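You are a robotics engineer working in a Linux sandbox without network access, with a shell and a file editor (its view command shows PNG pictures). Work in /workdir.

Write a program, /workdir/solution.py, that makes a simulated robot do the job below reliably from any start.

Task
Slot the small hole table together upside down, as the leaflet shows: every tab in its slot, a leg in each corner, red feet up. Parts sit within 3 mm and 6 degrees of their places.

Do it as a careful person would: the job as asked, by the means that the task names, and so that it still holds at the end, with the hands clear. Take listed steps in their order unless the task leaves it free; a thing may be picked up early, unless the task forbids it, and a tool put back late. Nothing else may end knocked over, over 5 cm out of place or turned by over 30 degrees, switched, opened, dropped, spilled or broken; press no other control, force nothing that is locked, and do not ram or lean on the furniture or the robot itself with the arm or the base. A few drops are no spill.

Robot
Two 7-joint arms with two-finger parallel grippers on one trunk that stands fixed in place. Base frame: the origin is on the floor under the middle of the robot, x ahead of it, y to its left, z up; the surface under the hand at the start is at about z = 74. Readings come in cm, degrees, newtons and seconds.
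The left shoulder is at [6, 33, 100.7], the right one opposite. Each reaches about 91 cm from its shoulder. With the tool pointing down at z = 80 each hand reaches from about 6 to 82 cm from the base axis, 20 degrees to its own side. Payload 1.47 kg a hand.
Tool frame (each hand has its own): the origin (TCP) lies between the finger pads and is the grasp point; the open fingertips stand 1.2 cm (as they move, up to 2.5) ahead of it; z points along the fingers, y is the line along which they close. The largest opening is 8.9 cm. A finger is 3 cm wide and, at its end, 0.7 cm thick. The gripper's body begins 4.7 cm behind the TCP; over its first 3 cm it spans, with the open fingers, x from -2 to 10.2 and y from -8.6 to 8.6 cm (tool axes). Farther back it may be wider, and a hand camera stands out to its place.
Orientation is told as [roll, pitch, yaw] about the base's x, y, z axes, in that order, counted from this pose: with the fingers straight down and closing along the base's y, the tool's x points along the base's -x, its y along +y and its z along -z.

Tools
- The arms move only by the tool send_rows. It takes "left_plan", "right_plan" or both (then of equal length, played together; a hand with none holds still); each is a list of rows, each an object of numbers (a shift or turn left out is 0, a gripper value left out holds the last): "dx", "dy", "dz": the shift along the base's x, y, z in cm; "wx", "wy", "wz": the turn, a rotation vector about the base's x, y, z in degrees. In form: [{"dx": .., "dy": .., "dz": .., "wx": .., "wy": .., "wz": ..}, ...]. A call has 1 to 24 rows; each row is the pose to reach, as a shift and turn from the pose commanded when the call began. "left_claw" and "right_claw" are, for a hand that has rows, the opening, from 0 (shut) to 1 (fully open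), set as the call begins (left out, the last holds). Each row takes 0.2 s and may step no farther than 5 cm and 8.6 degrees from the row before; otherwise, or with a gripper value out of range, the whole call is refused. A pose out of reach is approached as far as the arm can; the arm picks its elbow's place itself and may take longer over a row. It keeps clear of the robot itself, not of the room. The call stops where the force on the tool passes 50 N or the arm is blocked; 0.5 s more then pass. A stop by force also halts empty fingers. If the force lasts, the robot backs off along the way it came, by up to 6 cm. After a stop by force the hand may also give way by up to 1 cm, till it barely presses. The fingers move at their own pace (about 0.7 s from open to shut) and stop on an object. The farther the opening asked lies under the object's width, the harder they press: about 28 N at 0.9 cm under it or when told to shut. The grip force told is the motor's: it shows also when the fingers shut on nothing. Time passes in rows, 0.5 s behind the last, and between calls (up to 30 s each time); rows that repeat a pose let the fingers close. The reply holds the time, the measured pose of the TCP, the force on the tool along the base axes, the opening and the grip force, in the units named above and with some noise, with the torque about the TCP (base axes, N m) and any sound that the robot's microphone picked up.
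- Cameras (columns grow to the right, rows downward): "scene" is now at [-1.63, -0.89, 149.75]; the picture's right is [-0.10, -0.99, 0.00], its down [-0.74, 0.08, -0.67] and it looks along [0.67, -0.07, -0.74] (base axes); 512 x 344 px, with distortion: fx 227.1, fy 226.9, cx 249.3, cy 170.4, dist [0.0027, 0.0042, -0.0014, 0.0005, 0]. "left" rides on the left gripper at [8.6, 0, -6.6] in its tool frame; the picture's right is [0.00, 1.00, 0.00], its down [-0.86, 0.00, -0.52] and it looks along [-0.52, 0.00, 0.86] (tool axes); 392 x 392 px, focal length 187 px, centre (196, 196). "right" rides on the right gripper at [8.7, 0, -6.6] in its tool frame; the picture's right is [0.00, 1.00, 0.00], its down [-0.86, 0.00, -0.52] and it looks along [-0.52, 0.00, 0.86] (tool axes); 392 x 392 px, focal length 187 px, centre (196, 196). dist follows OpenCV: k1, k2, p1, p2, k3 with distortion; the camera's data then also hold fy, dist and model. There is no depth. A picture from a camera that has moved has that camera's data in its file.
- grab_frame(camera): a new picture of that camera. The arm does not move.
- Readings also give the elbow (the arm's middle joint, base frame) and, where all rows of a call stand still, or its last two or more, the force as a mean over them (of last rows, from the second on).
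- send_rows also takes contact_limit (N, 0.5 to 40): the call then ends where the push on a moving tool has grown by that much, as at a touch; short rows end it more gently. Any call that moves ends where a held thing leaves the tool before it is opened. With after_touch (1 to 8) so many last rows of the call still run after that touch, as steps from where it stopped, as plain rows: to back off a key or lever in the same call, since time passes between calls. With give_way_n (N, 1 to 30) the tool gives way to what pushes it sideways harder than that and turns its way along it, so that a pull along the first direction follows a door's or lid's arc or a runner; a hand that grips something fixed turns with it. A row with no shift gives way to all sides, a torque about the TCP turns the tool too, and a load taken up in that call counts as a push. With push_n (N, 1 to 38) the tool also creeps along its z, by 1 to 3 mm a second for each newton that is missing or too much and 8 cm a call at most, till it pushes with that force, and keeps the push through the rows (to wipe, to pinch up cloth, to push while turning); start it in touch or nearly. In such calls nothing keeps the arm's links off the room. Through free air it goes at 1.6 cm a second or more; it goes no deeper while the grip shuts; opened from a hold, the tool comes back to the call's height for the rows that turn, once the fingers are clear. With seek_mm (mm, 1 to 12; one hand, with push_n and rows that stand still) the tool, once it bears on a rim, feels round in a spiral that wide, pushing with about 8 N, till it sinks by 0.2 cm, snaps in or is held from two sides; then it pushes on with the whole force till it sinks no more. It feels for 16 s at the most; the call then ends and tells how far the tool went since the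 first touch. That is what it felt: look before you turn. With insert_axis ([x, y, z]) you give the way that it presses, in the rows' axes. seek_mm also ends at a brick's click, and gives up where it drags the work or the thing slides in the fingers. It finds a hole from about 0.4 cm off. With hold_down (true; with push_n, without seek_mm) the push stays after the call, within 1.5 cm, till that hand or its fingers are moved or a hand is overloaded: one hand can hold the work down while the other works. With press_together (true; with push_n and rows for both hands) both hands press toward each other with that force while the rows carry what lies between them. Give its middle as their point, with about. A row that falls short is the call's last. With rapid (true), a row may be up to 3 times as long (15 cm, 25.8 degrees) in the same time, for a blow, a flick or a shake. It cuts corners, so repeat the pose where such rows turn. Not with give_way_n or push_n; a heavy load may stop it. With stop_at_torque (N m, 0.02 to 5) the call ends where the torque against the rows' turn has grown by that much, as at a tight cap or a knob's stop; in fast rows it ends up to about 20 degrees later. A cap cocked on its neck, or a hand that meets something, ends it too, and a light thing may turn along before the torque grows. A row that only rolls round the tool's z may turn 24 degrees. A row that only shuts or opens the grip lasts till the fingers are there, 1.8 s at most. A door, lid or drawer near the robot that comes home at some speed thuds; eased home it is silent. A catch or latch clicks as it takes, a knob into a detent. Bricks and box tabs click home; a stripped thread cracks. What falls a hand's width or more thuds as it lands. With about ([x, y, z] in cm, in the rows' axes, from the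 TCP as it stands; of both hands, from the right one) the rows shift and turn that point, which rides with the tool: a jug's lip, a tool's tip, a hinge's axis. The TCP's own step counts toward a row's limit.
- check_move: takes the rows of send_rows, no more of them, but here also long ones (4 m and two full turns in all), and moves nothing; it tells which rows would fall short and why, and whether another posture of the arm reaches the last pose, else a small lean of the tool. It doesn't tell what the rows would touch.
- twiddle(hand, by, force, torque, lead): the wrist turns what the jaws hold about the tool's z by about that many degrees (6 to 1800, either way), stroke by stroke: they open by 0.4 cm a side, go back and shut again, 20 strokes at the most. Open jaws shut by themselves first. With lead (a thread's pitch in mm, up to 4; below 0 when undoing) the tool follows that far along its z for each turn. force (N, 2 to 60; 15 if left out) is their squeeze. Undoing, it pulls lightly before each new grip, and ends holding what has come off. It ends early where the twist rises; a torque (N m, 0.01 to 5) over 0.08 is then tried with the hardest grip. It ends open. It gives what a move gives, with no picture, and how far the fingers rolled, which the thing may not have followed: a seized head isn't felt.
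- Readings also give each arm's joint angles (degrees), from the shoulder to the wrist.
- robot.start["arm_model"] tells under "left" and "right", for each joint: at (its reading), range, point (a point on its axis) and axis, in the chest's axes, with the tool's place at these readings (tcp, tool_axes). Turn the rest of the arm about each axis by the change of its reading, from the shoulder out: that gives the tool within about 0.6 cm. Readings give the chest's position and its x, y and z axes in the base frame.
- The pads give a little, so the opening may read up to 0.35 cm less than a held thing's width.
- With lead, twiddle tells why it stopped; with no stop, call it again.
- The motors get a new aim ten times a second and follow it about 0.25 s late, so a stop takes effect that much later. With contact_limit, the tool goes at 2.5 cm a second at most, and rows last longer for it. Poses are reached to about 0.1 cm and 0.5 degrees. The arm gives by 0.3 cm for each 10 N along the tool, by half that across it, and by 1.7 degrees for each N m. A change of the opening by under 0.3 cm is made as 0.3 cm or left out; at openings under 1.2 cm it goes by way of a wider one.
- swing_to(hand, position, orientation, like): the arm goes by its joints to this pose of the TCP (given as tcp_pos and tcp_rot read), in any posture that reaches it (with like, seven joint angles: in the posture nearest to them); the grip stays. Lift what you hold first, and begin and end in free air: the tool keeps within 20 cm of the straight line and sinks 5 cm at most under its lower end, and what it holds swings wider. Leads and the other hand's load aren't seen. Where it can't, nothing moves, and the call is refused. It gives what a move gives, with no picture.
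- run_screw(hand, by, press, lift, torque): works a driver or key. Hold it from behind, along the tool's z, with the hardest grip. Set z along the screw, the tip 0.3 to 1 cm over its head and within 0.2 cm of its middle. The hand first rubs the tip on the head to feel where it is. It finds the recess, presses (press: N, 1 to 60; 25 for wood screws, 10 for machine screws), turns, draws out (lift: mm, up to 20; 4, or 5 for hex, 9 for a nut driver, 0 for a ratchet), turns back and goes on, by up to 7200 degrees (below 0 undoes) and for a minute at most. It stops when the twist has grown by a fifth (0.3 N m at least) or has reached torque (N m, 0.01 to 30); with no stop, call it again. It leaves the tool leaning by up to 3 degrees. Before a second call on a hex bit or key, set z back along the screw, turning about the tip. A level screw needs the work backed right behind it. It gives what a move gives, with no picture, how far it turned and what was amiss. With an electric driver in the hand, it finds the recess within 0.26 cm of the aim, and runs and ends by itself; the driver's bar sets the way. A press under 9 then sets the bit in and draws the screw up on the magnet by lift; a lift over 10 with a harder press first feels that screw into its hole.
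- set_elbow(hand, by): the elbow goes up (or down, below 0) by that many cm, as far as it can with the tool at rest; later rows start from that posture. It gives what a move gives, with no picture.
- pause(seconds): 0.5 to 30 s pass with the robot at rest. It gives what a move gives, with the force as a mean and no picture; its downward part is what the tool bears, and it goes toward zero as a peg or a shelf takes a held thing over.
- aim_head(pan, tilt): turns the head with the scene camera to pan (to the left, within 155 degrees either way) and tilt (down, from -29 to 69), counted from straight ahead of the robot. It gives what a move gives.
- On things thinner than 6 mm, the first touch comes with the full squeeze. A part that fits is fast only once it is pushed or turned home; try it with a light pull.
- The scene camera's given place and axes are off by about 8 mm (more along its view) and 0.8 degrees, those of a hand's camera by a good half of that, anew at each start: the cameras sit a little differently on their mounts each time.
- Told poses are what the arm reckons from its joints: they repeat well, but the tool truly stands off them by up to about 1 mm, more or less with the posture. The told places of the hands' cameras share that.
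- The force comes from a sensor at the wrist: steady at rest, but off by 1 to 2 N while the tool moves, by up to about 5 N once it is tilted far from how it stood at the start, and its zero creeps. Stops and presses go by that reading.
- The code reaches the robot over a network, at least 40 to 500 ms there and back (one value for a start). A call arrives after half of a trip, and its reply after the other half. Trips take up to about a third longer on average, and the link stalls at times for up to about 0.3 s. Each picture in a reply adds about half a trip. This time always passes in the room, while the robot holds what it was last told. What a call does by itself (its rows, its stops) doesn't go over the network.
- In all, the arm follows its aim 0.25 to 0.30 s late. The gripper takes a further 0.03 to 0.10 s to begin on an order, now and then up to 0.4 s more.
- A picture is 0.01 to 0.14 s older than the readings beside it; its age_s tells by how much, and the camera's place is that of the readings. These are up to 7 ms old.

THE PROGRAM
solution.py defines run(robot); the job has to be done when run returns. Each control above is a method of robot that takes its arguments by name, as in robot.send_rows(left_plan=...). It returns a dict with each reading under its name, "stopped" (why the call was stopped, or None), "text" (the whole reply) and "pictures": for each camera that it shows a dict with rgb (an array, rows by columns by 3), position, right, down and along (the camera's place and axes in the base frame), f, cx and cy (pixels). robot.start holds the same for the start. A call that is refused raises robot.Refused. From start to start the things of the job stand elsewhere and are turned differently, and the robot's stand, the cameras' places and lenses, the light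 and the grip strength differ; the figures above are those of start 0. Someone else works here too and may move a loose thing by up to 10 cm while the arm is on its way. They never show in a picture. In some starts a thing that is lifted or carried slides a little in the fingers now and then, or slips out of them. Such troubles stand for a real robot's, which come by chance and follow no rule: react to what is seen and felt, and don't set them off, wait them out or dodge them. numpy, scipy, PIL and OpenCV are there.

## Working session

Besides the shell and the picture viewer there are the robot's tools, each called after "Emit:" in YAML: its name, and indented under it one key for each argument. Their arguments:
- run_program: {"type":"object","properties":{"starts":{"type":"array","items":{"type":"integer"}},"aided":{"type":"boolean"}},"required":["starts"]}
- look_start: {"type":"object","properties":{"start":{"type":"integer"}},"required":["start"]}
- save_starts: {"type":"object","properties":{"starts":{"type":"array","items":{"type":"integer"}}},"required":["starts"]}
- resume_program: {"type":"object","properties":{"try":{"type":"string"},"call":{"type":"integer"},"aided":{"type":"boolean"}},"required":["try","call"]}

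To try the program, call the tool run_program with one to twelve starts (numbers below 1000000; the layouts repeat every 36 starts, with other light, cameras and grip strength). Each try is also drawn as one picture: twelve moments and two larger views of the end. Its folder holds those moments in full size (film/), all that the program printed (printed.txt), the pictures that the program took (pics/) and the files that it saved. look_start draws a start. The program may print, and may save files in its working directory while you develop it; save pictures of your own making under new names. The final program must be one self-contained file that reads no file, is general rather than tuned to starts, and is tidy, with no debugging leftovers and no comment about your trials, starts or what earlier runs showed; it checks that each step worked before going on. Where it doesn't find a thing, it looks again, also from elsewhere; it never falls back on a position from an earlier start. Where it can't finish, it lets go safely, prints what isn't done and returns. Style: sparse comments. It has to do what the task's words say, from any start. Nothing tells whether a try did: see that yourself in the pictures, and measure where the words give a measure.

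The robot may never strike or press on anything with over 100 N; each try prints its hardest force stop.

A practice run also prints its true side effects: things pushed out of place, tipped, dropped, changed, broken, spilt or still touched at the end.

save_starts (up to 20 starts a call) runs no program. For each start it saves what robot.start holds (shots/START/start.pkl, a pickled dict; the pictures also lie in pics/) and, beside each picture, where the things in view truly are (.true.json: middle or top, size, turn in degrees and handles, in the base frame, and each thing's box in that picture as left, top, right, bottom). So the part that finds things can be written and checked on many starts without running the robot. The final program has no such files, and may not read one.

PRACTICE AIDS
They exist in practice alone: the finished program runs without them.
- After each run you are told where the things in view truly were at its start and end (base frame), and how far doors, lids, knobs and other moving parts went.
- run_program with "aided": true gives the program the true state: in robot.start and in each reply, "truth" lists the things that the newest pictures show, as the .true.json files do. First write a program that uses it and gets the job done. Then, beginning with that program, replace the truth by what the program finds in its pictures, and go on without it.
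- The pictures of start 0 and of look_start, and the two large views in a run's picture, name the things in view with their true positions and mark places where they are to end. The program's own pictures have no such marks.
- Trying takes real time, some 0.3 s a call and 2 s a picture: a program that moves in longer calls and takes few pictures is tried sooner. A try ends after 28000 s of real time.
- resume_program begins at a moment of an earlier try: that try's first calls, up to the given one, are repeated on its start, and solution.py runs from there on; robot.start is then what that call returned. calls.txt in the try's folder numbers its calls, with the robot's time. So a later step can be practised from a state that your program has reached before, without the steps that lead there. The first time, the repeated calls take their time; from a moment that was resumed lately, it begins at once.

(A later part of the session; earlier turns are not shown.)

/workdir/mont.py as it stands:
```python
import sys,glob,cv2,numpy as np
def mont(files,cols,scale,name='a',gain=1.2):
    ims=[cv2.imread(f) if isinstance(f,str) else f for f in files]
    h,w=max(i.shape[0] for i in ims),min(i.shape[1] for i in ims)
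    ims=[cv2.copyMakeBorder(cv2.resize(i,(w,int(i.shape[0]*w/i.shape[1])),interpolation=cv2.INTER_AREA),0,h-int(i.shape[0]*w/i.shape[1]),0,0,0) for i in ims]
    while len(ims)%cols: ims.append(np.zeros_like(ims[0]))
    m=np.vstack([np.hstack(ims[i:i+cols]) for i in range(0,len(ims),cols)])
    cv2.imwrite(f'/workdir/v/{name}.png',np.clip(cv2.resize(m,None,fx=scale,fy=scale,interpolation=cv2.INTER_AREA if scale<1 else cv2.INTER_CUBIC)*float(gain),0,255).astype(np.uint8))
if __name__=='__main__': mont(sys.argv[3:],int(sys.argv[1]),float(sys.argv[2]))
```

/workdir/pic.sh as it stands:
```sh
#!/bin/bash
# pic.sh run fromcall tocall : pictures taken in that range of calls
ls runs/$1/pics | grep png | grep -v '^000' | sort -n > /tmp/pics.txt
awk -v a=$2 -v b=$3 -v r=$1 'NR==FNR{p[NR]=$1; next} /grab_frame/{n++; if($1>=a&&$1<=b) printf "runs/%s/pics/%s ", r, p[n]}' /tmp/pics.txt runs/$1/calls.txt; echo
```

View /workdir/runs/047_start2047/film.png

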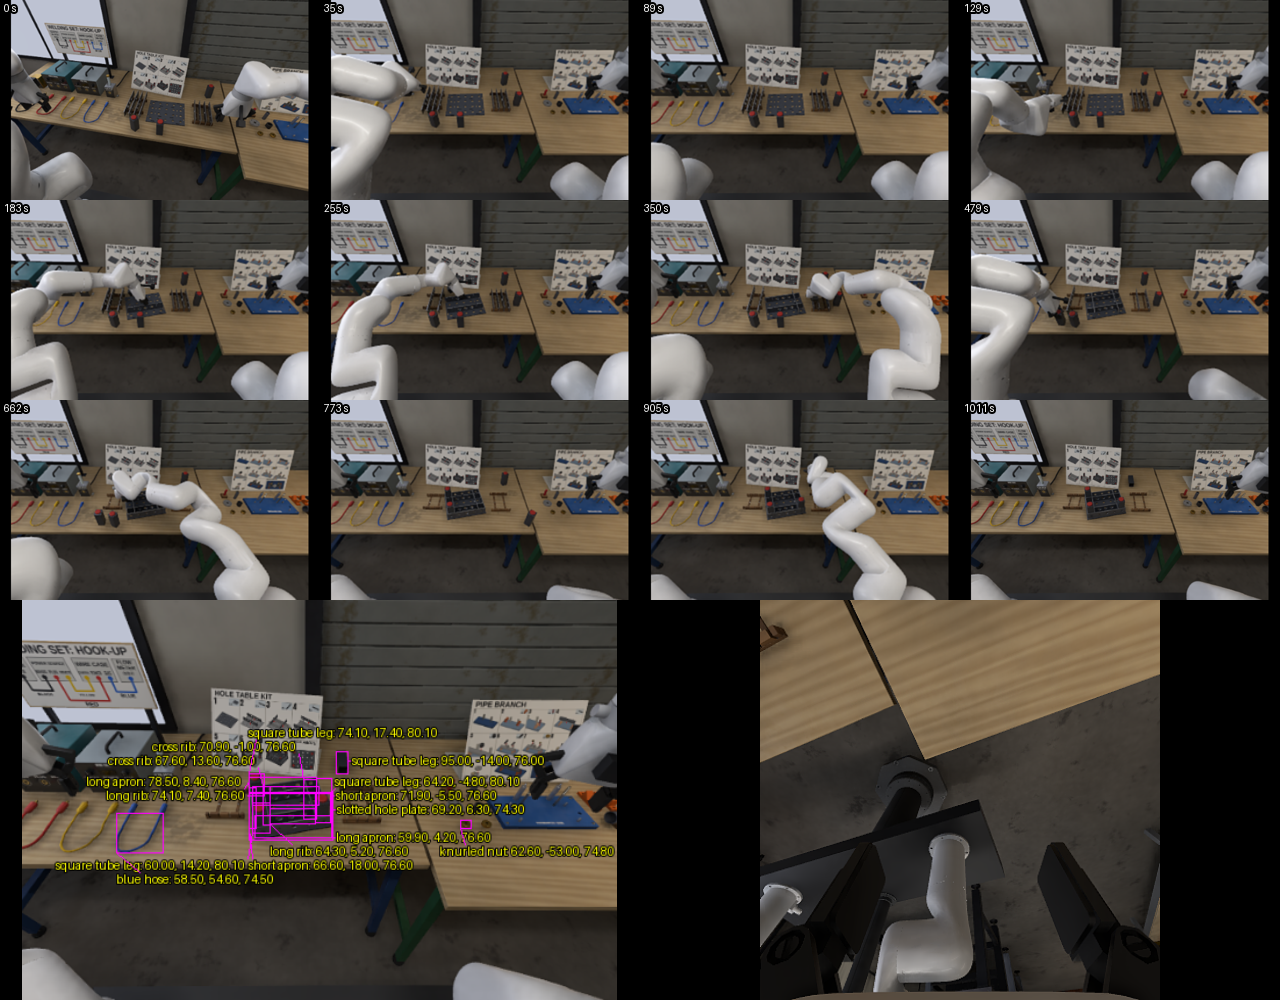

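```bash
cd /workdir && sed -n '16,75p' runs/047_start2047/log.txt | cut -c1-200; sed -n '74,112p' runs/047_start2047/calls.txt | tr '\n' ';'; python3 mont.py 4 1.0 $(./pic.sh 047_start2047 76 102)
```

```text
   FOUND ('long rib', array([71.94, 32.63, 79.35,  0.05,  0.  , -0.  ]), 0.93, 0.89)
== call 73
take long rib left [  71.98   25.78   79.37 -179.87   -0.      0.  ] grasp [ 0.   0.  -0.6  0.  25.   0. ] merit 0.0
   seen [ 0.01  0.02  0.    0.07 -0.   -0.11] 0.85 124
   seen [-0.01 -0.01  0.   -0.06  0.   -0.  ] 1.0 69
   seen [ 0.    0.   -0.   -0.01  0.   -0.  ] 1.0 51
   gripped -1.4 [ 72.01  25.78  78.74 179.8   25.    -0.4 ] F [-0.2  1.7 -0.1] T [-0.01 -0.02  0.01] w 0.4 
   gripped -1.4 [ 72.01  25.78  78.74 179.8   25.    -0.4 ] F [-0.2  1.7 -0.1] T [-0.01 -0.02  0.01] w 0.4 
   grip [-0.    0.12  0.    0.23  0.    0.  ] 0.86 44
   plate [70.2   5.64 74.59 92.22] 0.93 312
   miss [ 0.03 -0.01  0.01  0.22  0.    0.18]
   down [66.33  5.49 78.94 92.3  24.9   0.2 ] F [ 1.1 -0.3 -1.3] T [ 0.07  0.18 -0.07] w 0.4 stopped in row 24 (left hand): the force on the tool changed by as much as was asked; the commanded pose no
   SAG -0.03
   grip [-0.   -0.01 -0.   -0.03 -0.   -0.  ] 0.93 39
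   plate [70.17  5.65 74.58 92.22] 0.93 286
   miss [-0.03  0.02 -0.    0.2   0.    0.18]
      [-0.03  0.03  1.2   0.2   0.    0.18] F [0. 0. 0.] aim 1.2 
      [ 0.01 -0.06  0.74 -0.3   0.    0.18] F [-0.19  0.21  0.1 ] aim 0.75 
      [-0.02 -0.07  0.48 -0.26  0.    0.09] F [-0.86  1.03  5.6 ] aim 0.25 
      [ 0.1  -0.02  0.21 -0.14 -0.2   0.27] F [2.43 0.81 0.5 ] aim 0.25 
      [ 0.1  -0.02  0.05 -0.14 -0.2   0.27] F [2.73 0.79 1.  ] aim 0.01 
      [ 0.1  -0.02  0.01 -0.14 -0.    0.27] F [3.78 1.96 3.7 ] aim -0.2 
   FITTED long rib
   plate [70.09  5.55 74.58 91.42] 0.1 44
   PLATE SEARCHED [ 69.16   6.23  74.58 102.75  -0.     0.  ]
   CHECK long rib True 0.81 8
== call 112
STRAIGHTEN long rib 18
   plate [ 69.14   6.22  74.57 102.73] 0.87 383
   plate [ 69.14   6.19  74.58 102.74] 0.93 2285
   check long rib True 0.74 0
   review cross rib [ 0.03 -0.11 -0.01 -0.09 -0.    0.  ] 0.88 427
   review long apron [-0.05 -0.05 -0.01 -0.07 -0.    0.  ] 0.9 648
   review leg [-0.06 -0.07 -0.06 -0.21 -0.    0.  ] 0.79 159
== call 135
take long rib left [  71.94   32.63   79.35 -179.95   -0.      0.  ] grasp [ 0.   0.  -0.6  0.  25.   0. ] merit -0.3
   seen [-0.02  0.04  0.    0.07 -0.   -0.25] 0.84 122
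   seen [-0.01 -0.03  0.   -0.02 -0.    0.  ] 0.99 68
   seen [-0.01 -0.02  0.    0.   -0.    0.  ] 0.96 49
   gripped -0.1 [  71.94   32.67   78.74 -179.9    25.     -0.1 ] F [-0.6  0.4  0.2] T [-0.03 -0.01 -0.04] w 0.4 
   gripped -0.1 [  71.94   32.67   78.74 -179.9    25.     -0.1 ] F [-0.6  0.4  0.2] T [-0.03 -0.01 -0.04] w 0.4 
   grip [-0.    0.1  -0.    0.01  0.    0.  ] 0.87 46
   plate [ 69.13   6.21  74.59 102.75] 0.93 377
   miss [-0.02  0.08  0.04  0.07 -0.5  -0.  ]
   down [ 73.09   7.14  78.94 102.8   24.6    0.  ] F [ 0.8  0.  -1. ] T [-0.09  0.1  -0.04] w 0.4 stopped in row 3 (left hand): the force on the tool changed by as much as was asked; the commanded po
   SAG -0.04
   grip [-0.03  0.01  0.01  0.16  0.05 -0.  ] 0.88 38
   plate [ 69.15   6.21  74.57 102.75] 0.93 347
   miss [0.07 0.09 0.02 0.18 0.06 0.09]
      [0.03 0.01 1.2  0.18 0.06 0.09] F [-0.02 -0.1  -0.1 ] aim 1.2 
      [ 0.01 -0.01  0.67  0.18  0.06  0.09] F [-0.12 -0.08  0.4 ] aim 0.75 
      [-0.02  0.    0.24  0.18 -0.04  0.09] F [0.53 0.08 0.2 ] aim 0.25 
      [-0.01 -0.01 -0.01  0.18 -0.04  0.09] F [ 0.15 -0.24  1.6 ] aim -0.0 
      [-0.01 -0.01 -0.01  0.18 -0.04  0.09] F [0.57 0.69 4.8 ] aim -0.19 
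   FITTED long rib
   plate [ 69.13   6.21  74.59 102.78] 0.87 472
   CHECK long rib True 0.74 0
== call 171
take cross rib right [  71.95  -20.09   79.41 -179.86   -0.      0.  ] grasp [ 0.   0.  -0.6  0.  25.   0. ] merit 0.0
   seen [-0.02  0.03  0.   -0.09 -0.    0.18] 0.9 109
74 128.7 s send_rows;75 131.6 s send_rows;76 135.2 s send_rows;77 137.4 s send_rows;78 138.5 s pause;79 138.6 s grab_frame;80 140.1 s send_rows;81 141.2 s pause;82 141.3 s grab_frame;83 144.7 s send_rows;84 145.8 s pause;85 145.9 s grab_frame;86 147.0 s send_rows;87 148.6 s send_rows;88 150.1 s send_rows;89 153.1 s send_rows;90 156.2 s send_rows;91 157.3 s pause;92 157.4 s grab_frame;93 163.3 s send_rows;94 164.4 s send_rows;95 165.4 s send_rows;96 166.5 s pause;97 166.6 s grab_frame;98 167.7 s send_rows;99 168.8 s send_rows;100 170.0 s send_rows;101 172.9 s send_rows;102 173.9 s send_rows;103 175.0 s send_rows;104 177.0 s send_rows;105 179.1 s pause;106 180.9 s send_rows;107 182.6 s send_rows;108 183.8 s send_rows;109 185.1 s send_rows;110 186.1 s send_rows;111 187.2 s pause;112 187.3 s grab_frame;
```

View /workdir/v/a.png

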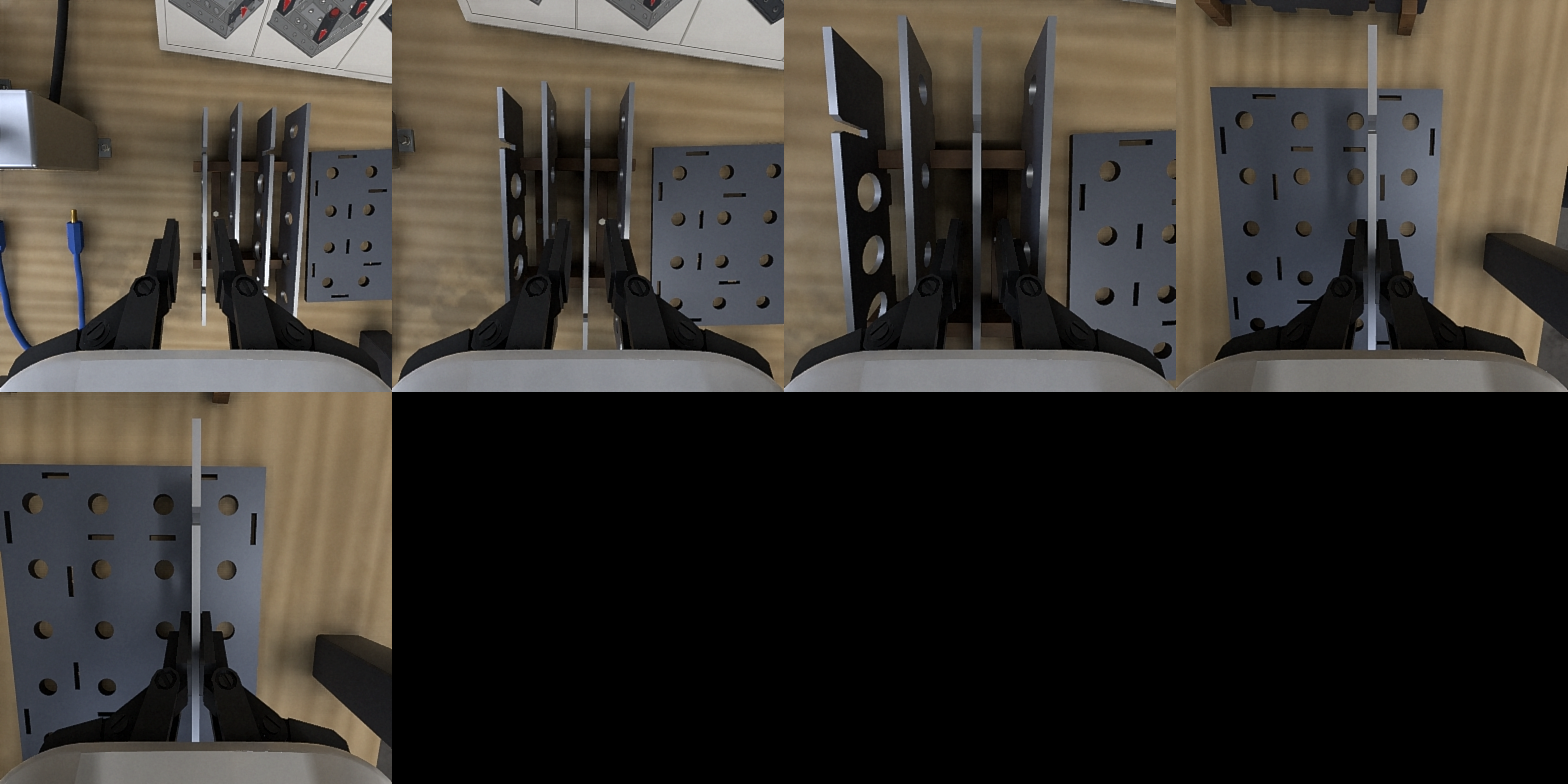

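```bash
cd /workdir && wc -l src/* && cat src/31_job.py | sed -n 1,420p
```

```text
   271 src/00_head.py
   387 src/10_vision.py
   154 src/11_stray.py
   187 src/20_arm.py
   133 src/25_grasps.py
   313 src/30_scene.py
   755 src/31_job.py
  2200 total


# ---------------------------------------------------------------- the job

STIFFNESS = 21.0
ARM_GIVE = 0.6
PATIENCE = 24

# Heights above its seat at which a part may catch on something. It rests on the first
# when it is set down 1 cm nearer the plate's middle along the axes in ASIDE.
RIMS = {'long rib': (0.5,), 'cross rib': (4.5, 2.25, 0.5), 'long apron': (5.0, 4.5, 0.5),
        'short apron': (5.0, 4.5, 0.5), 'leg': (4.5,)}
ASIDE = {'long rib': (0, 1), 'cross rib': (1, 1), 'long apron': (0, 1), 'short apron': (1, 0), 'leg': (1, 1)}


class DeadEnd(Exception):
    """The job can't be finished."""


def search_patterns():
    """Sweeps across a part's seat, as shifts and turns, that widen until it finds its way in."""
    for x, turn, reach in ((0, 0, 0.2), (0.1, 0, 0.2), (-0.1, 0, 0.2), (0, 0.6, 0.2), (0, -0.6, 0.2),
                           (0.2, 0, 0.3), (-0.2, 0, 0.3), (0.1, 0.6, 0.3), (-0.1, -0.6, 0.3),
                           (0.1, -0.6, 0.3), (-0.1, 0.6, 0.3), (0.3, 0, 0.3), (-0.3, 0, 0.3)):
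        yield [frame(x, 0, 0.3, turn)] + [frame(x, y * reach, 0, turn) for y in (0, 0.5, 1, 0.5, 0, -0.5, -1, -0.5, 0)]


class Job(Scene):
    def __init__(self, robot):
        super().__init__([Hand(robot, side) for side in ('left', 'right')])
        self.robot = robot
        self.busy = self.hands[0]
        self.doubts = []
        self.done = False
        self.moves = collections.Counter()
        self.misses = 0
        self.chance = np.random.default_rng(0)

    # Moving about

    def holder(self):
        return next((hand for hand in self.hands if hand.held), None)

    def around(self, hand):
        """All that a hand might meet."""
        return self.obstacles() + [TABLE_TOP] + [b for other in self.hands if other is not hand for b in other.boxes()]

    def use(self, hand):
        """Sends every other empty hand out of the way, and unwinds an arm that needs it."""
        for other in self.hands:
            if not other.held and (other.cramped() or other is not hand and not other.at(other.home)):
                self.travel(other, other.home, FULL_OPENING)
                if other.cramped():
                    log('   UNWIND', other.side, other.joints)
                    other.swing(other.home, self.around(other))
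        self.busy = hand or self.busy

    def passing_height(self, hand, goal):
        """A load passes as low as it can, an empty hand above all parts."""
        across, lowest = np.hypot(*(goal - hand.pose)[:2, 3]), min(hand.pose[2, 3], goal[2, 3])
        if across < (2 if hand.held else 0.6) and np.linalg.norm(turn_between(hand.pose, goal)) < 3:
            return lowest
        if across > 10 and not hand.held:
            lowest = max(lowest, TABLE + 16)
        for obstacles in (self.around(hand), self.obstacles() + [TABLE_TOP]):
            for z in np.arange(lowest, TABLE + 35):
                start, end = at_least(hand.pose, z), at_least(goal, z)
                if all(clearance(hand.boxes(pose), obstacles) > 1 for pose in [start] + hand.way(start, end, 2)):
                    return z
        return TABLE + 35

    def travel(self, hand, goal, opening=None):
        """Up, across and down."""
        z = self.passing_height(hand, goal)
        start, end = at_least(hand.pose, z), at_least(goal, z)
        if distance(hand.pose, start) > 0.1 and not hand.move(start, step=3):
            raise Trouble('the hand met something on its way up')
        with self.attempt(hand, goal, 9):
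            through = hand.move(end, opening=opening)
            if through and not hand.at(end) and (hand.cramped() or not hand.at(end, 3)):
                hs(hand, '   SWING to %s joints %s from' % (show(end), hand.joints))
                high = TABLE + self.chance.uniform(26, 34)
                hand.move(at_least(hand.pose, high))
                hand.swing(at_least(end, high), self.around(hand))
                through = hand.move(end)
            if through and hand.at(end) and distance(end, goal) > 0.1:
                through = hand.move(goal, step=2.5, contact_limit=12)
            if not through:
                hs(hand, '   MET on the way to %s at' % show(goal))
                raise Trouble('the hand met something on its way')
            if not hand.at(goal):
                hs(hand, '   SHORT of %s joints %s at' % (show(goal), hand.joints))
                raise OutOfReach('the hand could not get to where it was going')

    @contextlib.contextmanager
    def attempt(self, hand, pose, reach):
        """Notes a failure, so that later plans keep away from that pose."""
        try:
            yield
        except Trouble as trouble:
            if not isinstance(trouble, Slipped):
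                self.failed.append(Failure(hand, pose, reach))
            raise

    def withdraw(self):
        """Takes the hands out of whatever they are among."""
        for hand in sorted(self.hands, key=lambda hand: bool(hand.held)):
            if hand.pose[2, 3] < TABLE + 24:
                hand.move(hand.pose, opening=max(2.2, hand.width + 1))
                clear = shifted(hand.pose, *6 * way_out(hand.pose))
                hand.move(clear, at_least(clear, TABLE + 18), step=2)

    def look_at(self, hand, target, yaw=180, tilt=25, away=28):
        pose = hand.viewpoint(np.maximum(target, (40, -60, 0)), yaw, tilt, away)
        if pose is None:
            return []
        self.use(hand)
        with contextlib.suppress(OutOfReach):
            self.travel(hand, at_least(pose, TABLE + (26 if hand.held else 16)), FULL_OPENING)
        view = hand.look()
        view.blockers += [hand.load().box] if hand.held else []
        return [view]

    def look_around(self, spot, away=25):
        """Views of a spot from above and from several sides."""
        hand = self.holder() or min(self.hands, key=lambda hand: abs(hand.shoulder[1] - spot[1]))
        target = np.r_[spot[:2], TABLE + 3]
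        return [view for x, y, tilt in ((0, -11, 30), (0, 0, 25), (0, 11, 30), (10, 0, 20), (0, 0, 55))
                for view in self.look_at(hand, target + (x, y, 0), 180, tilt, away)]

    def glance(self, hand, pose):
        """A view from beside and above a pose of the hand."""
        self.travel(hand, max((shifted(pose, *side * pose[:2, 1], 10) for side in (-8, 8)), key=hand.reserve), 2.2)
        hand.rest()
        return hand.look()

    # Finding the kit

    def unfold(self):
        for hand in self.hands:
            above = at_least(hand.pose, hand.home[2, 3])
            hand.move(above, frame(*hand.home[:3, 3], *angles(above)), opening=FULL_OPENING)
        for hand in self.hands:
            hand.swing(hand.home, self.around(hand))

    def places_to_search(self):
        """Where the hands' cameras are to look for the plate: where the head's suggests, then across the table."""
        for pan in (0, 25, -25):
            self.use(None)
            self.robot.aim_head(pan=pan, tilt=45)
            view = View(self.robot.grab_frame(camera='scene')['pictures']['scene'])
            area = Area((30, 95), (-50, 50), 0.4)
            yield area.search([view], PLATE_TOP, top_outline('plate'), range(0, 180, 3), 1, 2)[0][0]
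        for y in (0, 20, -20):
            yield frame(60, y, TABLE)

    def calibrate(self, hand):
        """Views of the plate from all round, which also tell how the hand's camera sits."""
        for _ in range(3):
            views, plates = [], []
            for x, y, turn, tilt, away in ((0, 0, 0, 30, 30), (0, 0, -90, 30, 27), (0, 0, -50, 0, 27),
                                           (-4, 0, 45, 15, 28), (-8, 8, 0, 10, 34), (0, 14, 0, 30, 28)):
                target = self.plate.pose[:3, 3] + (x, y * hand.outward, 0)
                for view in self.look_at(hand, target, 180 + turn * hand.outward, tilt, away):
                    views.append(view)
                    plates.append(find_plate([view], Area.around(self.plate.pose, 16), spread=(1, 1, 1, 5, 1, 1)))
                if not any(plates):
                    return []
            plates = [plate for plate in plates if plate]
            mount, self.plate, support = calibrate(plates)
            log('mount', mount, show(self.plate.pose), support, len(plates))
            if len(plates) >= 4 and support > 0.8 * np.mean([plate.support for plate in plates]):
                hand.mount[:] = mount
                return views
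            self.plate = Part('plate', frame(*plates[-1].pose[:2, 3], PLATE_TOP, heading(plates[-1].pose)))
        return []

    def survey(self):
        self.unfold()
        for guess in self.places_to_search():
            self.plate, views = Part('plate', guess), []
            for hand in self.hands:
                seen = self.calibrate(hand)
                if not seen:
                    break
                views += seen
                for x, y, tilt, away in ((0, 28, 30, 28), (6, 28, 35, 42), (-14, 28, 10, 36), (-20, 8, 20, 32)):
                    views += self.look_at(hand, self.plate.pose[:3, 3] + (x, y * hand.outward, 0), 180, tilt, away)
            else:
                break
        else:
            raise DeadEnd('the plate was not found')
        legs = find_standing_legs(views)
        strips = find_upright_strips(views, Area.around(self.plate.pose, 45), TABLE + RACK_TOP, STRIPS, 20,
                                     [leg.box for leg in legs])
        self.slots = [Part(strip.kind, strip.pose) for strip in strips]
        for kind, places in STEPS.items():
            found = sorted((part for part in legs + strips if part.kind == kind), key=lambda part: -part.support)
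            self.loose += found[:len(places)]
            self.missing += [Part(kind, self.plate.pose) for _ in places[len(found):]]
        self.map_table(views)
        log(*[f'{p.kind} {show(p.pose)[:4]} {p.support:.2f}' for p in self.loose], 'missing', [p.kind for p in self.missing])
        keep('survey', dict(views=[slim(v) for v in views], room=self.room))

    def follow_plate(self, views):
        """Updates the plate from views. Returns whether they showed it."""
        blockers = [part.box for part in self.loose + [hand.load() for hand in self.hands if hand.held]]
        plate = refine(self.plate, views, blockers, (0.5, 0.5, 0.03, 3, 0, 0), fitted=self.fitted)
        log('   plate', show(plate.pose)[:4], round(plate.support, 2), plate.count)
        if plate.support < 0.65 or plate.count < 40:
            found = find_plate(views, Area.around(self.plate.pose, 28), blockers, fitted=self.fitted,
                               yaws=heading(self.plate.pose) + np.arange(-60, 61, 2))
            log('   PLATE SEARCHED', found and show(found.pose))
            plate = found or plate.support > 0.5 and plate.count > 150 and plate
        if plate:
            self.plate = Part('plate', shifted(plate.pose, z=PLATE_TOP - plate.pose[2, 3]))
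        return bool(plate)

    def review(self, views, spot):
        """Counts the loose parts near a spot as missing if they don't show where they were."""
        for part in list(self.loose):
            if np.linalg.norm((part.centre - spot)[:2]) < 20:
                spread = (0.3, 0.3, 0.03, 3, 0, 0) if part.upright else (0.3, 0.3, 0.3, 2, 2, 2)
                seen = refit(part, views, self.obstacles(part), spread)
                log('   review', part.kind, show(inverse(part.pose) @ seen.pose), round(seen.support, 2), seen.count)
                if seen.support > 0.55:
                    part.pose = seen.pose
                elif sum(len(sight.edges) for sight in seen.sights) > 100:
                    self.loose.remove(part)
                    self.missing.append(part)

    def recognise(self, views, spot):
        """Finds as many of the missing parts as show near a spot."""
        while self.missing:
            found = []
            for kind in sorted({part.kind for part in self.missing}):
                hints = [part for part in self.missing + self.slots if part.kind == kind]
                found += Stray(kind, views, self.parts(), self.on_table).find(spot, hints)
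                keep('search%04d' % self.robot.n, dict(views=[slim(v) for v in views], known=[bare(p) for p in self.parts()], kind=kind, spot=spot, hints=[bare(p) for p in hints], area=self.area.__dict__, room=self.room))
            found = [part for part in found if clearance([part.box], self.walls + self.obstacles()) > -1.5]
            part = max(found, key=lambda part: part.merit, default=None)
            log('   FOUND', part and (part.kind, show(part.pose), round(part.support, 2), round(float(part.merit), 2)))
            if part is None:
                return
            self.account_for(part)
            self.loose.append(part)

    def account_for(self, part):
        self.missing.remove(min((lost for lost in self.missing if lost.kind == part.kind),
                                key=lambda lost: distance(lost.pose, part.pose)))

    def look_over(self, views, seats=SEATS):
        """Squares the views with the plate, and tells by them which seats are filled and which strips lean."""
        for view in views:
            seen = refine(self.plate, [view], [part.box for part in self.loose], (0.15, 0.15, 0.15, 0.3, 0.3, 0.3),
                          (3, 2, 1.5), self.fitted)
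            if seen.count > 150:
                view.told = self.plate.pose @ inverse(seen.pose) @ view.told
        for seat in seats:
            part, booked = seat.on(self.plate.pose), seat in self.fitted
            sought = any(lost.kind == part.kind for lost in self.missing)
            seen = (booked or sought) and presence(part, views, self.obstacles(part))
            if seen:
                likeness, lean = seen
                log('   check' if booked and likeness > 0.45 and abs(lean) < 2 and len(seats) > 1 else '   CHECK', part.kind, booked, round(likeness, 2), lean)
                if booked and likeness < 0.3:
                    self.fitted.remove(seat)
                    self.missing.append(part)
                elif not booked and likeness > 0.35:
                    self.fitted.append(seat)
                    self.account_for(part)
                self.crooked = [other for other in self.crooked if other is not seat]
                if seat in self.fitted and abs(lean) > 3:
                    self.crooked.append(seat)

    def take_stock(self, spot):
        """Looks round a spot, and then farther afield, until the plate and all parts are accounted for."""
        grid = self.area.points[8::28, 8::28].reshape(-1, 2)
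        grid = [np.r_[point, TABLE] for point in grid[self.on_table(grid)] if np.linalg.norm(point) < 95]
        plate_seen = False
        for away in (25, 33):
            visited, places = [], [spot]
            while places:
                views = self.look_around(places[0], away)
                visited.append(places[0])
                if views:
                    plate_seen |= self.follow_plate(views)
                    if plate_seen and np.linalg.norm((places[0] - self.plate.centre)[:2]) < 16:
                        self.look_over(views)
                    self.review(views, places[0])
                    self.recognise(views, places[0])
                wanted = [self.plate] * (not plate_seen) + self.missing
                if not wanted:
                    return
                places = sorted([wanted[0].centre] + grid, key=lambda place: np.linalg.norm(place - wanted[0].centre))
                places = [place for place in places if np.linalg.norm((visited - place)[:, :2], axis=1).min() > 8]
        raise DeadEnd(f'a {wanted[0].kind} was not found')

    # Handling

    def sight(self, part, pose, view, spread):
        """The part's pose, nearest to the given one, as a view shows it."""
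        seen = refit(Part(part.kind, pose), [view], self.obstacles(part), spread)
        log('   seen', show(inverse(pose) @ seen.pose), round(seen.support, 2), seen.count)
        if seen.support < 0.4:
            raise Trouble(f'the {part.kind} was no longer there')
        part.pose = seen.pose
        return seen.pose

    def approach(self, plan):
        """Brings the open fingers round a part, looking at it on the way in. Returns the part's pose."""
        part, hand, pose, grasp = plan.part, plan.hand, plan.start, plan.grasp
        spread = [0.4, 0.4, 0.01, 3, 0, 0] if part.upright else [0.3, 0.3, 0.2, 1.5, 1.5, 1.5]
        self.use(hand)
        if grasp.width == STRIP_THICK:
            # The hand will see the strip edge on, which tells little of its place along its length.
            spread[0] = 0.02
            if part.upright:
                pose = self.sight(part, pose, self.glance(hand, pose @ grasp.pose), (0.4, 0.4, 0.01, 3, 0, 2))
        for away in (6, 0):
            for _ in range(3):
                goal = shifted(pose @ grasp.pose, *away * way_out(pose @ grasp.pose))
                if away:
                    self.travel(hand, goal, grasp.opening)
                elif not hand.move(goal, step=2.5, contact_limit=8) and distance(hand.pose, goal) > 0.6:
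                    hs(hand, '   met')
                    raise Trouble(f'the fingers met something beside the {part.kind}')
                hand.rest()
                pose, before = self.sight(part, pose, hand.look(), spread), pose
                if distance(pose, before) < (0.3 if away else 0.2):
                    break
        return pose

    def close_on(self, hand, grasp):
        """Shuts the fingers, and once more farther over if they push the part aside."""
        if by_edges(grasp) and not hand.move(hand.pose @ frame(z=-1.4), step=0.15, contact_limit=3):
            hand.move(hand.pose @ frame(z=0.1))
        free = hand.force
        hand.grip(0)
        for _ in range(2):
            sideways = (hand.force - free) @ hand.pose[:3, 1]
            hs(hand, '   gripped %.1f' % sideways)
            if abs(sideways) > 3 and not by_edges(grasp):
                hand.move(hand.pose @ frame(y=np.sign(sideways) * 0.2), opening=grasp.width + 1)
                hand.grip(0)

    def grasp(self, plan):
        part, hand, grasp = plan.part, plan.hand, plan.grasp
        log('take', part.kind, hand.side, show(plan.start), 'grasp', show(grasp.pose), 'merit', round(plan.merit, 1))
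        with self.attempt(hand, plan.start @ grasp.pose, 1.3):
            pose = self.approach(plan)
            self.close_on(hand, grasp)
            offset = inverse(hand.pose) @ pose @ grasp.pose
            if hand.width > grasp.width + 0.1 and not np.allclose(grasp.pose, grasp.hold):
                # The part needs room to turn into line with the fingers.
                hand.move(shifted(hand.pose, *1.2 * way_out(hand.pose)), step=0.4)
                hs(hand, '   eased')
            if abs(hand.width - grasp.width) > min(0.7, 0.6 * grasp.width):
                raise Trouble(f'the fingers missed the {part.kind}')
        hand.held = Part(part.kind, frame(offset[0, 3], 0, offset[2, 3], tilt=angles(offset)[1]) @ inverse(grasp.hold))
        hand.grasp = grasp

    def take(self, plan):
        hand = plan.hand
        self.grasp(plan)
        self.loose.remove(plan.part)
        if not hand.move(shifted(hand.pose, *2 * way_out(hand.pose)), step=1, contact_limit=20):
            self.loose.append(self.let_go(hand))
            raise Trouble(f'the {plan.part.kind} did not come free')

    def let_go(self, hand):
        part, hand.held = hand.load(), None
        self.draw_off(hand, hand.grasp)
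        return part

    def draw_off(self, hand, grasp):
        """Opens and backs away. A strip is first left to stop swaying between the barely open fingers."""
        if grasp.width == STRIP_THICK:
            hand.grip(0.8)
            hand.rest(1.5)
        hand.grip(grasp.width + 1.4)
        hand.move(shifted(hand.pose, *4.5 * way_out(hand.pose)), step=1.5)

    def set_down(self, hand, depth, force=4):
        """Lowers the hand gently, by depth at most. Returns whether it touched."""
        touched = not hand.move(shifted(hand.pose, z=-depth), step=0.15, contact_limit=force)
        hs(hand, '   down')
        return touched

    def check_grip(self, hand, view):
        """Updates the held part's place in the fingers from the hand's own picture."""
        if hand.held.kind == 'leg':
            starts = [frame(x, 0, z) for z in (0, -0.4, -0.8) for x in (0, -0.25, 0.25)][1:]
            seen = refine(hand.load(), [view], (), (0.1, 0.05, 0.05, 0.5, 0.5, 0.2), (5, 3, 2, 1.5), starts=starts)
        elif by_edges(hand.grasp):
            seen = refine(hand.load(), [view], (), (0.4, 0.2, 0.1, 4, 0.5, 3), (8, 5, 3, 2, 1.5))
        else:
            seen = refine(hand.load(), [view], (), (0.03, 0.05, 0.02, 0.3, 0.1, 0.02))
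        log('   grip', show(inverse(hand.load().pose) @ seen.pose), round(seen.support, 2), seen.count)
        hand.held.pose = inverse(hand.pose) @ seen.pose
        return seen.support

    def line_up(self, hand, place):
        """Holds the part at a place that is counted from the plate, going by the camera."""
        for _ in range(4):
            self.travel(hand, self.plate.pose @ place @ inverse(hand.held.pose))
            hand.rest()
            view = hand.look()
            self.check_grip(hand, view)
            stash(self, hand, view)
            if not self.follow_plate([view]):
                raise Trouble('the plate did not show')
            log('   miss', show(inverse(self.plate.pose @ place) @ hand.load().pose))
            if distance(self.plate.pose @ place, hand.load().pose) < 0.35:
                return
        raise Trouble(f'the {hand.held.kind} could not be lined up')

    def sound(self, hand, seat):
        """Sets the part down beside its seat to feel how low it hangs in the fingers."""
        kind = hand.held.kind
```

```bash
cd /workdir && cat src/31_job.py | sed -n 420,760p
```

```text
        kind = hand.held.kind
        x, y = np.where(seat[:2, 3] > 0, -1, 1) * ASIDE[kind]
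        landing = shifted(seat, x, y, RIMS[kind][0])
        height = 1.6 if kind == 'leg' else 3.2
        self.line_up(hand, shifted(landing, z=height))
        if not self.set_down(hand, height + 1):
            raise Trouble(f'the {kind} touched nothing')
        level = (self.plate.pose @ landing)[2, 3]
        if kind != 'leg' and abs(hand.load().pose[2, 3] - level) > 0.2:
            # A firmer push turns a strip that hangs askew until it rests on both sides.
            self.set_down(hand, 3.5, 11)
        log('   SAG', round(hand.load().pose[2, 3] - level, 2))
        hand.held.pose = inverse(hand.pose) @ shifted(hand.load().pose, z=level - hand.load().pose[2, 3])
        hand.move(shifted(hand.pose, z=0.7))

    def feel_in(self, hand, target):
        """Lowers the part into its seat under a light load, sweeping it wherever it catches."""
        kind, free, patterns = hand.held.kind, hand.force, search_patterns()
        to_hand, offset, aim = inverse(hand.held.pose), frame(), RIMS[kind][0] + 0.7
        home, caught, load = 0.2, False, 0
        outward = np.sign((target - self.plate.pose)[:3, 3] @ target[:3, 1]) * ('apron' in kind)

        def pose(height, shift):
            return target @ frame(y=0.2 * outward * (height > 1), z=height) @ shift @ to_hand

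        hand.move(pose(aim, offset))
        for _ in range(50):
            height, load, before = hand.load().pose[2, 3] - target[2, 3], hand.force[2] - free[2], load
            log('     ', show(inverse(target) @ hand.load().pose @ frame(z=-5)) + [0, 0, 5, 0, 0, 0], 'F', (hand.force - free) @ target[:3, :3], 'aim', round(aim, 2), (hand.stopped or '')[:30])
            if load < 3:
                stops = [rim + gap for rim in RIMS[kind] for gap in (0.25, -0.25) if rim + gap < aim - 0.2]
                touching = aim <= 0.5 or hand.stopped or load > max(before, 0) + 1.2
                lower = aim - (5.5 - load) / STIFFNESS if touching else max(stops + [0.15])
                if lower < -1.2:
                    break
                poses = [pose(z, offset) for z in np.linspace(aim, lower, int((aim - lower) / 0.5) + 2)[1:]]
                through = hand.play(poses + poses[-1:], **({'contact_limit': 12} if aim - lower > 0.6 else {}))
                aim = lower if through else hand.load().pose[2, 3] - target[2, 3]
            elif height < home:
                return height > -0.3
            elif load > 10:
                aim += (load - 5.5) / STIFFNESS
                hand.play([pose(aim, offset)] * 2)
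            else:
                sweep = next(patterns, None)
                if sweep is None:
                    break
                if height < 0.8 and not caught:
                    home, caught = min(home, height - 0.3), True
                offset = sweep[-1]
                hand.play([pose(aim, shift) for shift in sweep + [offset]])
        return False

    def fit_part(self, seat, plan):
        hand, kind = plan.hand, seat.kind
        place = nearest_alike(kind, seat.pose, inverse(self.plate.pose) @ plan.end)
        # Legs that are in already leave a strip no room to be set down beside its seat.
        crowded = kind != 'leg' and any(other.kind == 'leg' for other in self.fitted)
        if not hand.held:
            self.take(plan)
        for _ in range(3):
            if not crowded:
                self.sound(hand, place)
            self.line_up(hand, shifted(place, *place[:2, 3] * 0.04 * crowded, RIMS[kind][0] + 0.7))
            if self.feel_in(hand, self.plate.pose @ place):
                break
            log('   RETRY')
            height = (hand.load().pose - self.plate.pose @ place)[2, 3]
            hand.move(shifted(hand.pose, z=RIMS[kind][0] + 1.6 - height), step=1)
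        else:
            raise Trouble(f'the {kind} did not go into its seat')
        self.fitted.append(seat)
        log('   FITTED', kind)
        release = hand.pose
        self.let_go(hand)
        views = [self.glance(hand, release)]
        if not self.follow_plate(views):
            raise Trouble('the plate did not show')
        self.look_over(views, [seat])

    def park(self, plan):
        """Carries out a plan that ends on the bare table."""
        hand, kind = plan.hand, plan.part.kind
        log('park at', show(plan.end))
        if not hand.held:
            self.take(plan)
        self.travel(hand, shifted(plan.end, z=4) @ inverse(hand.held.pose))
        depth = max(5.5, clearance(carried(hand.pose, gripper_boxes(hand.width)), [TABLE_TOP]) - 0.5)
        if not self.set_down(hand, depth, 4 if kind == 'leg' else 10):
            self.room[np.linalg.norm(self.area.points - hand.load().centre[:2], axis=2) < 4] = 0
            raise Trouble(f'the {kind} touched nothing')
        part = Part(kind, plan.end)
        standing = part.upright and hand.load().pose[2, 3] > part.pose[2, 3] - 1.5
        (self.loose if standing else self.missing).append(part)
        self.let_go(hand)

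    def set_aside(self, hand):
        """Sets down the part that a hand holds: on the table, or for want of room on the plate."""
        part, ways = hand.load(), [present_hold(hand)]
        plan = None if by_edges(hand.grasp) else self.parking_plan(ways) or self.parking_plan(ways, look_ahead=False)
        plan = plan or self.parking_plan(ways, 90, look_ahead=False) or self.parking_plan(ways, 135, look_ahead=False)
        if plan:
            return self.park(plan)
        self.travel(hand, shifted(hand.pose, *self.plate.centre + (0, 0, 20) - part.centre))
        if not self.set_down(hand, 21):
            raise Trouble(f'the {part.kind} touched nothing')
        self.missing.append(self.let_go(hand))

    def hand_over(self, way, offer):
        """Picks up a flat strip by its edges and passes it to the other hand."""
        giver, kind = way.hand, way.part.kind
        log('hand over at', show(offer.part.pose))
        self.take(way)
        self.travel(giver, offer.part.pose @ inverse(giver.held.pose))
        giver.rest()
        if self.check_grip(giver, giver.look()) < 0.45:
            raise Trouble(f'the {kind} swung round in the fingers')
        self.grasp(offer._replace(part=giver.load(), start=nearest_alike(kind, giver.load().pose, offer.start)))
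        giver.held = None
        giver.grip(way.grasp.opening)
        giver.move(giver.pose @ frame(z=9), step=1.5)
        self.use(offer.hand)
        if kind == self.due() and not self.crooked and not any(map(self.astray, self.loose)):
            seat, plan = self.pairing([[present_hold(offer.hand)]], self.open_seats(kind), self.plate.pose)[1][0]
            if plan and not plan.blocking:
                self.fit_part(seat, plan)

    def varied(self, grasps):
        """Grasps in an order that changes more, the longer the work has been stuck."""
        spread = max(0, self.moves[len(self.fitted)] - 3) / 2
        return [grasp._replace(cost=grasp.cost + spread * self.chance.random()) for grasp in grasps]

    def rescue(self, part):
        """One move toward getting a part to stand on the bare table, within reach."""
        log('RESCUE', part.kind, show(part.pose))
        if clearance([part.box], self.obstacles(part)) < -1.5:
            self.loose.remove(part)
            return self.missing.append(part)
        slack = min(0.4, 0.2 * len(self.jams_at(part)))
        ways = self.ways_to_hold(part, self.varied(rescue_grasps(part.kind)), slack)
        flat = self.ways_to_hold(part, self.varied(edge_grasps(part.kind)), slack)
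        moves = []
        for way in [way for way in flat if not way.blocking][:6]:
            offer = self.handover_plan(way)
            if offer:
                moves.append((way.merit - 3, self.hand_over, way, offer))
                break
        for options, roll, detour in ((ways, 0, 0), (flat, 90, 7), (ways, 90 if part.kind == 'leg' else 135, 6)):
            if options and all(move[0] < options[0].merit - detour for move in moves):
                plan = self.parking_plan(options, roll)
                moves += [(plan.merit - detour, self.park, plan)] if plan else []
        tried = []
        for way in sorted(flat + ways, key=lambda way: -way.merit):
            for other in way.blocking:
                if other not in tried and all(move[0] < way.merit - 2 for move in moves):
                    tried.append(other)
                    plan = self.clearing_plan(other, swept(way))
                    moves += [(way.merit - 2, self.park, plan)] if plan else []
        resort = 3 * self.misses - 9 - self.moves[len(self.fitted)] / 2
        if all(move[0] < resort for move in moves):
            plan = self.shove_plan(part, self.chance)
            moves += [(resort, self.shove, plan)] if plan else []
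            beside = self.fitted and clearance([part.box], [self.plate.box]) < 1.5
            goal = self.place_away_from(part) if beside else None
            moves += [] if goal is None else [(resort + self.chance.normal(), self.drag_plate, goal)]
        if not moves:
            self.jams.append((part.centre, np.zeros(2)))
            raise Trouble(f'the fingers had no room at a {part.kind}')
        _, move, *arguments = max(moves, key=lambda move: move[0])
        self.misses += 1
        move(*arguments)
        self.misses = 0
        if part in self.loose:
            self.doubts.append(part.centre)

    def shove(self, plan):
        """Pushes a part along with the closed fingertips, just above what it lies on."""
        part, hand, poses = plan.part, plan.hand, plan.poses
        if plan.blocking:
            return self.clear_away(plan.blocking[0], plan.path)
        log('SHOVE', hand.side, show(poses[0]), show(poses[-1]))
        course = (poses[1] - poses[0])[:2, 3] / distance(*poses[:2])
        self.failed.append(Failure(hand, poses[0], 1.3))
        self.use(hand)
        self.travel(hand, shifted(poses[0], z=1), 0)
        rise = (hand.pose - poses[0])[2, 3] + 0.1 if self.set_down(hand, 1.4, 3) else 0
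        hand.move(shifted(poses[0], z=rise))
        if hand.play([shifted(pose, z=rise) for pose in poses[1:] + poses[-1:]], contact_limit=10):
            part.pose = plan.motion @ part.pose
        else:
            self.jams.append((part.centre, course))
        hs(hand, '   shoved')
        back = shifted(hand.pose, *-0.5 * course)
        hand.move(back, shifted(back, z=4), step=1)

    def clear_away(self, leg, keep_clear):
        plan = self.clearing_plan(leg, keep_clear)
        if plan is None:
            raise Trouble('a leg stood in the way')
        self.park(plan)

    def straighten(self, seat):
        """Closes the fingers on a strip that leans in its slots."""
        ways = self.ways_to_hold(seat.on(self.plate.pose), self.varied(straightening_grasps()))
        log('STRAIGHTEN', seat.kind, len(ways))
        if not ways:
            raise Trouble(f'a {seat.kind} leaned where no hand could get at it')
        hand, grasp = ways[0].hand, ways[0].grasp
        if ways[0].blocking:
            return self.clear_away(ways[0].blocking[0], swept(ways[0]))
        place = inverse(self.plate.pose) @ ways[0].start @ grasp.pose
        self.use(hand)
        self.travel(hand, shifted(self.plate.pose @ place, z=5), grasp.opening)
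        hand.rest()
        if not self.follow_plate([hand.look()]):
            raise Trouble('the plate did not show')
        self.travel(hand, self.plate.pose @ place)
        hand.grip(0)
        self.draw_off(hand, grasp)
        self.doubts.append(self.plate.centre)

    def drag_plate(self, goal):
        """Draws the plate along by a strip that stands in it."""
        log('drag to', show(goal)[:4])
        corridor = self.corridor(goal)
        for leg in self.loose_legs():
            if clearance(corridor, [leg.box]) < 2:
                return self.clear_away(leg, corridor)
        shift = (goal - self.plate.pose)[:2, 3]
        ways = [way._replace(merit=way.merit + way.hand.ease(shifted(way.start @ way.grasp.hold, *shift)))
                for part in self.assembly() if part.kind in STRIPS for way in self.ways_to_hold(part)]
        plan = max(ways, key=lambda way: way.merit, default=None)
        if plan is None or plan.merit == -np.inf:
            raise Trouble('the plate could not be drawn nearer')
        if plan.blocking:
            return self.clear_away(plan.blocking[0], swept(plan))
        hand = plan.hand
        self.grasp(plan)
        try:
            # Drawn lengthwise, the strip creeps in the fingers and would ride up out of its slots.
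            eased = shifted(hand.aim, *shift, -0.1 - 0.06 * abs(shift @ plan.start[:2, 0]))
            end = shifted(eased, *ARM_GIVE * shift / np.linalg.norm(shift))
            hand.play(hand.way(hand.aim, end, 0.8) + [end, end, eased, eased])
            hs(hand, '   dragged')
            self.plate = Part('plate', shifted(self.plate.pose, *(hand.load().pose - plan.part.pose)[:2, 3]))
            self.let_go(hand)
        except Slipped:
            raise Trouble('the plate was not drawn along') from None
        self.doubts.append(self.plate.centre)

    # The steps

    def advance(self, kind):
        """Fits a part of that kind, or makes a move that this needs first."""
        parts, seats = [part for part in self.loose if part.kind == kind], self.open_seats(kind)
        pairs = self.pairing([self.ways_to_hold(part) for part in parts], seats, self.plate.pose)[1]
        pairs = [(seat, plan) for seat, plan in pairs if plan]
        if not pairs:
            return self.rescue(parts[0])
        seat, plan = max(pairs, key=lambda pair: pair[1].merit)
        if plan.blocking:
            return self.clear_away(plan.blocking[0], swept(plan))
        self.fit_part(seat, plan)

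    def check_work(self):
        views = self.look_around(self.plate.centre)
        if not self.follow_plate(views):
            raise Trouble('the plate did not show')
        self.look_over(views)
        keep('final', dict(views=[slim(v) for v in views], plate=self.plate.pose))
        self.done = not (self.missing or self.crooked)

    def step(self):
        while self.missing or self.doubts:
            spot = self.missing[0].centre if self.missing else self.doubts[0]
            self.withdraw()
            self.take_stock(spot)
            self.doubts = [other for other in self.doubts if np.linalg.norm((other - spot)[:2]) > 10]
        checkpoint(self)
        if self.holder():
            return self.unload()
        for part in self.loose:
            if self.astray(part):
                return self.rescue(part)
        if self.crooked:
            return self.straighten(self.crooked[0])
        if self.due() is None:
            return self.check_work()
        goal = self.working_place() if self.fitted else self.plate.pose
        if distance(goal, self.plate.pose) > 1:
            return self.drag_plate(goal)
        self.advance(self.due())

    def work(self):
        last = None
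        while not self.done:
            self.moves[len(self.fitted)] += 1
            if self.moves[len(self.fitted)] > PATIENCE:
                raise DeadEnd(last)
            try:
                self.step() if self.area else self.survey()
                last = 'no move brought it further'
            except (Trouble, self.robot.Refused) as trouble:
                log('TROUBLE', trouble)
                print('Setback:', trouble)
                last = str(trouble)
                self.doubts.append(self.busy.pose[:3, 3])
                if isinstance(trouble, Slipped):
                    self.missing.append(trouble.part)

    def leave(self):
        """Sets down whatever is held and takes the hands clear."""
        for move in (self.withdraw, self.unload, self.withdraw, lambda: self.use(None)):
            try:
                move()
            except (Trouble, DeadEnd, self.robot.Refused) as trouble:
                print('Setback:', trouble)

    def unload(self):
        if self.holder():
            self.set_aside(self.holder())


def run(robot):
    job = make_job(robot)
    try:
        job.work()
    except DeadEnd as reason:
        log('GAVE UP', reason)
        undone = [f'{len(job.open_seats(kind))} x {kind}' for kind in STEPS if job.open_seats(kind)]
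        print(f'Not done: {", ".join(undone) or "the last check"} ({reason}).')
    else:
        log('DONE')
        print('The table is assembled.')
    finally:
        job.leave()
```

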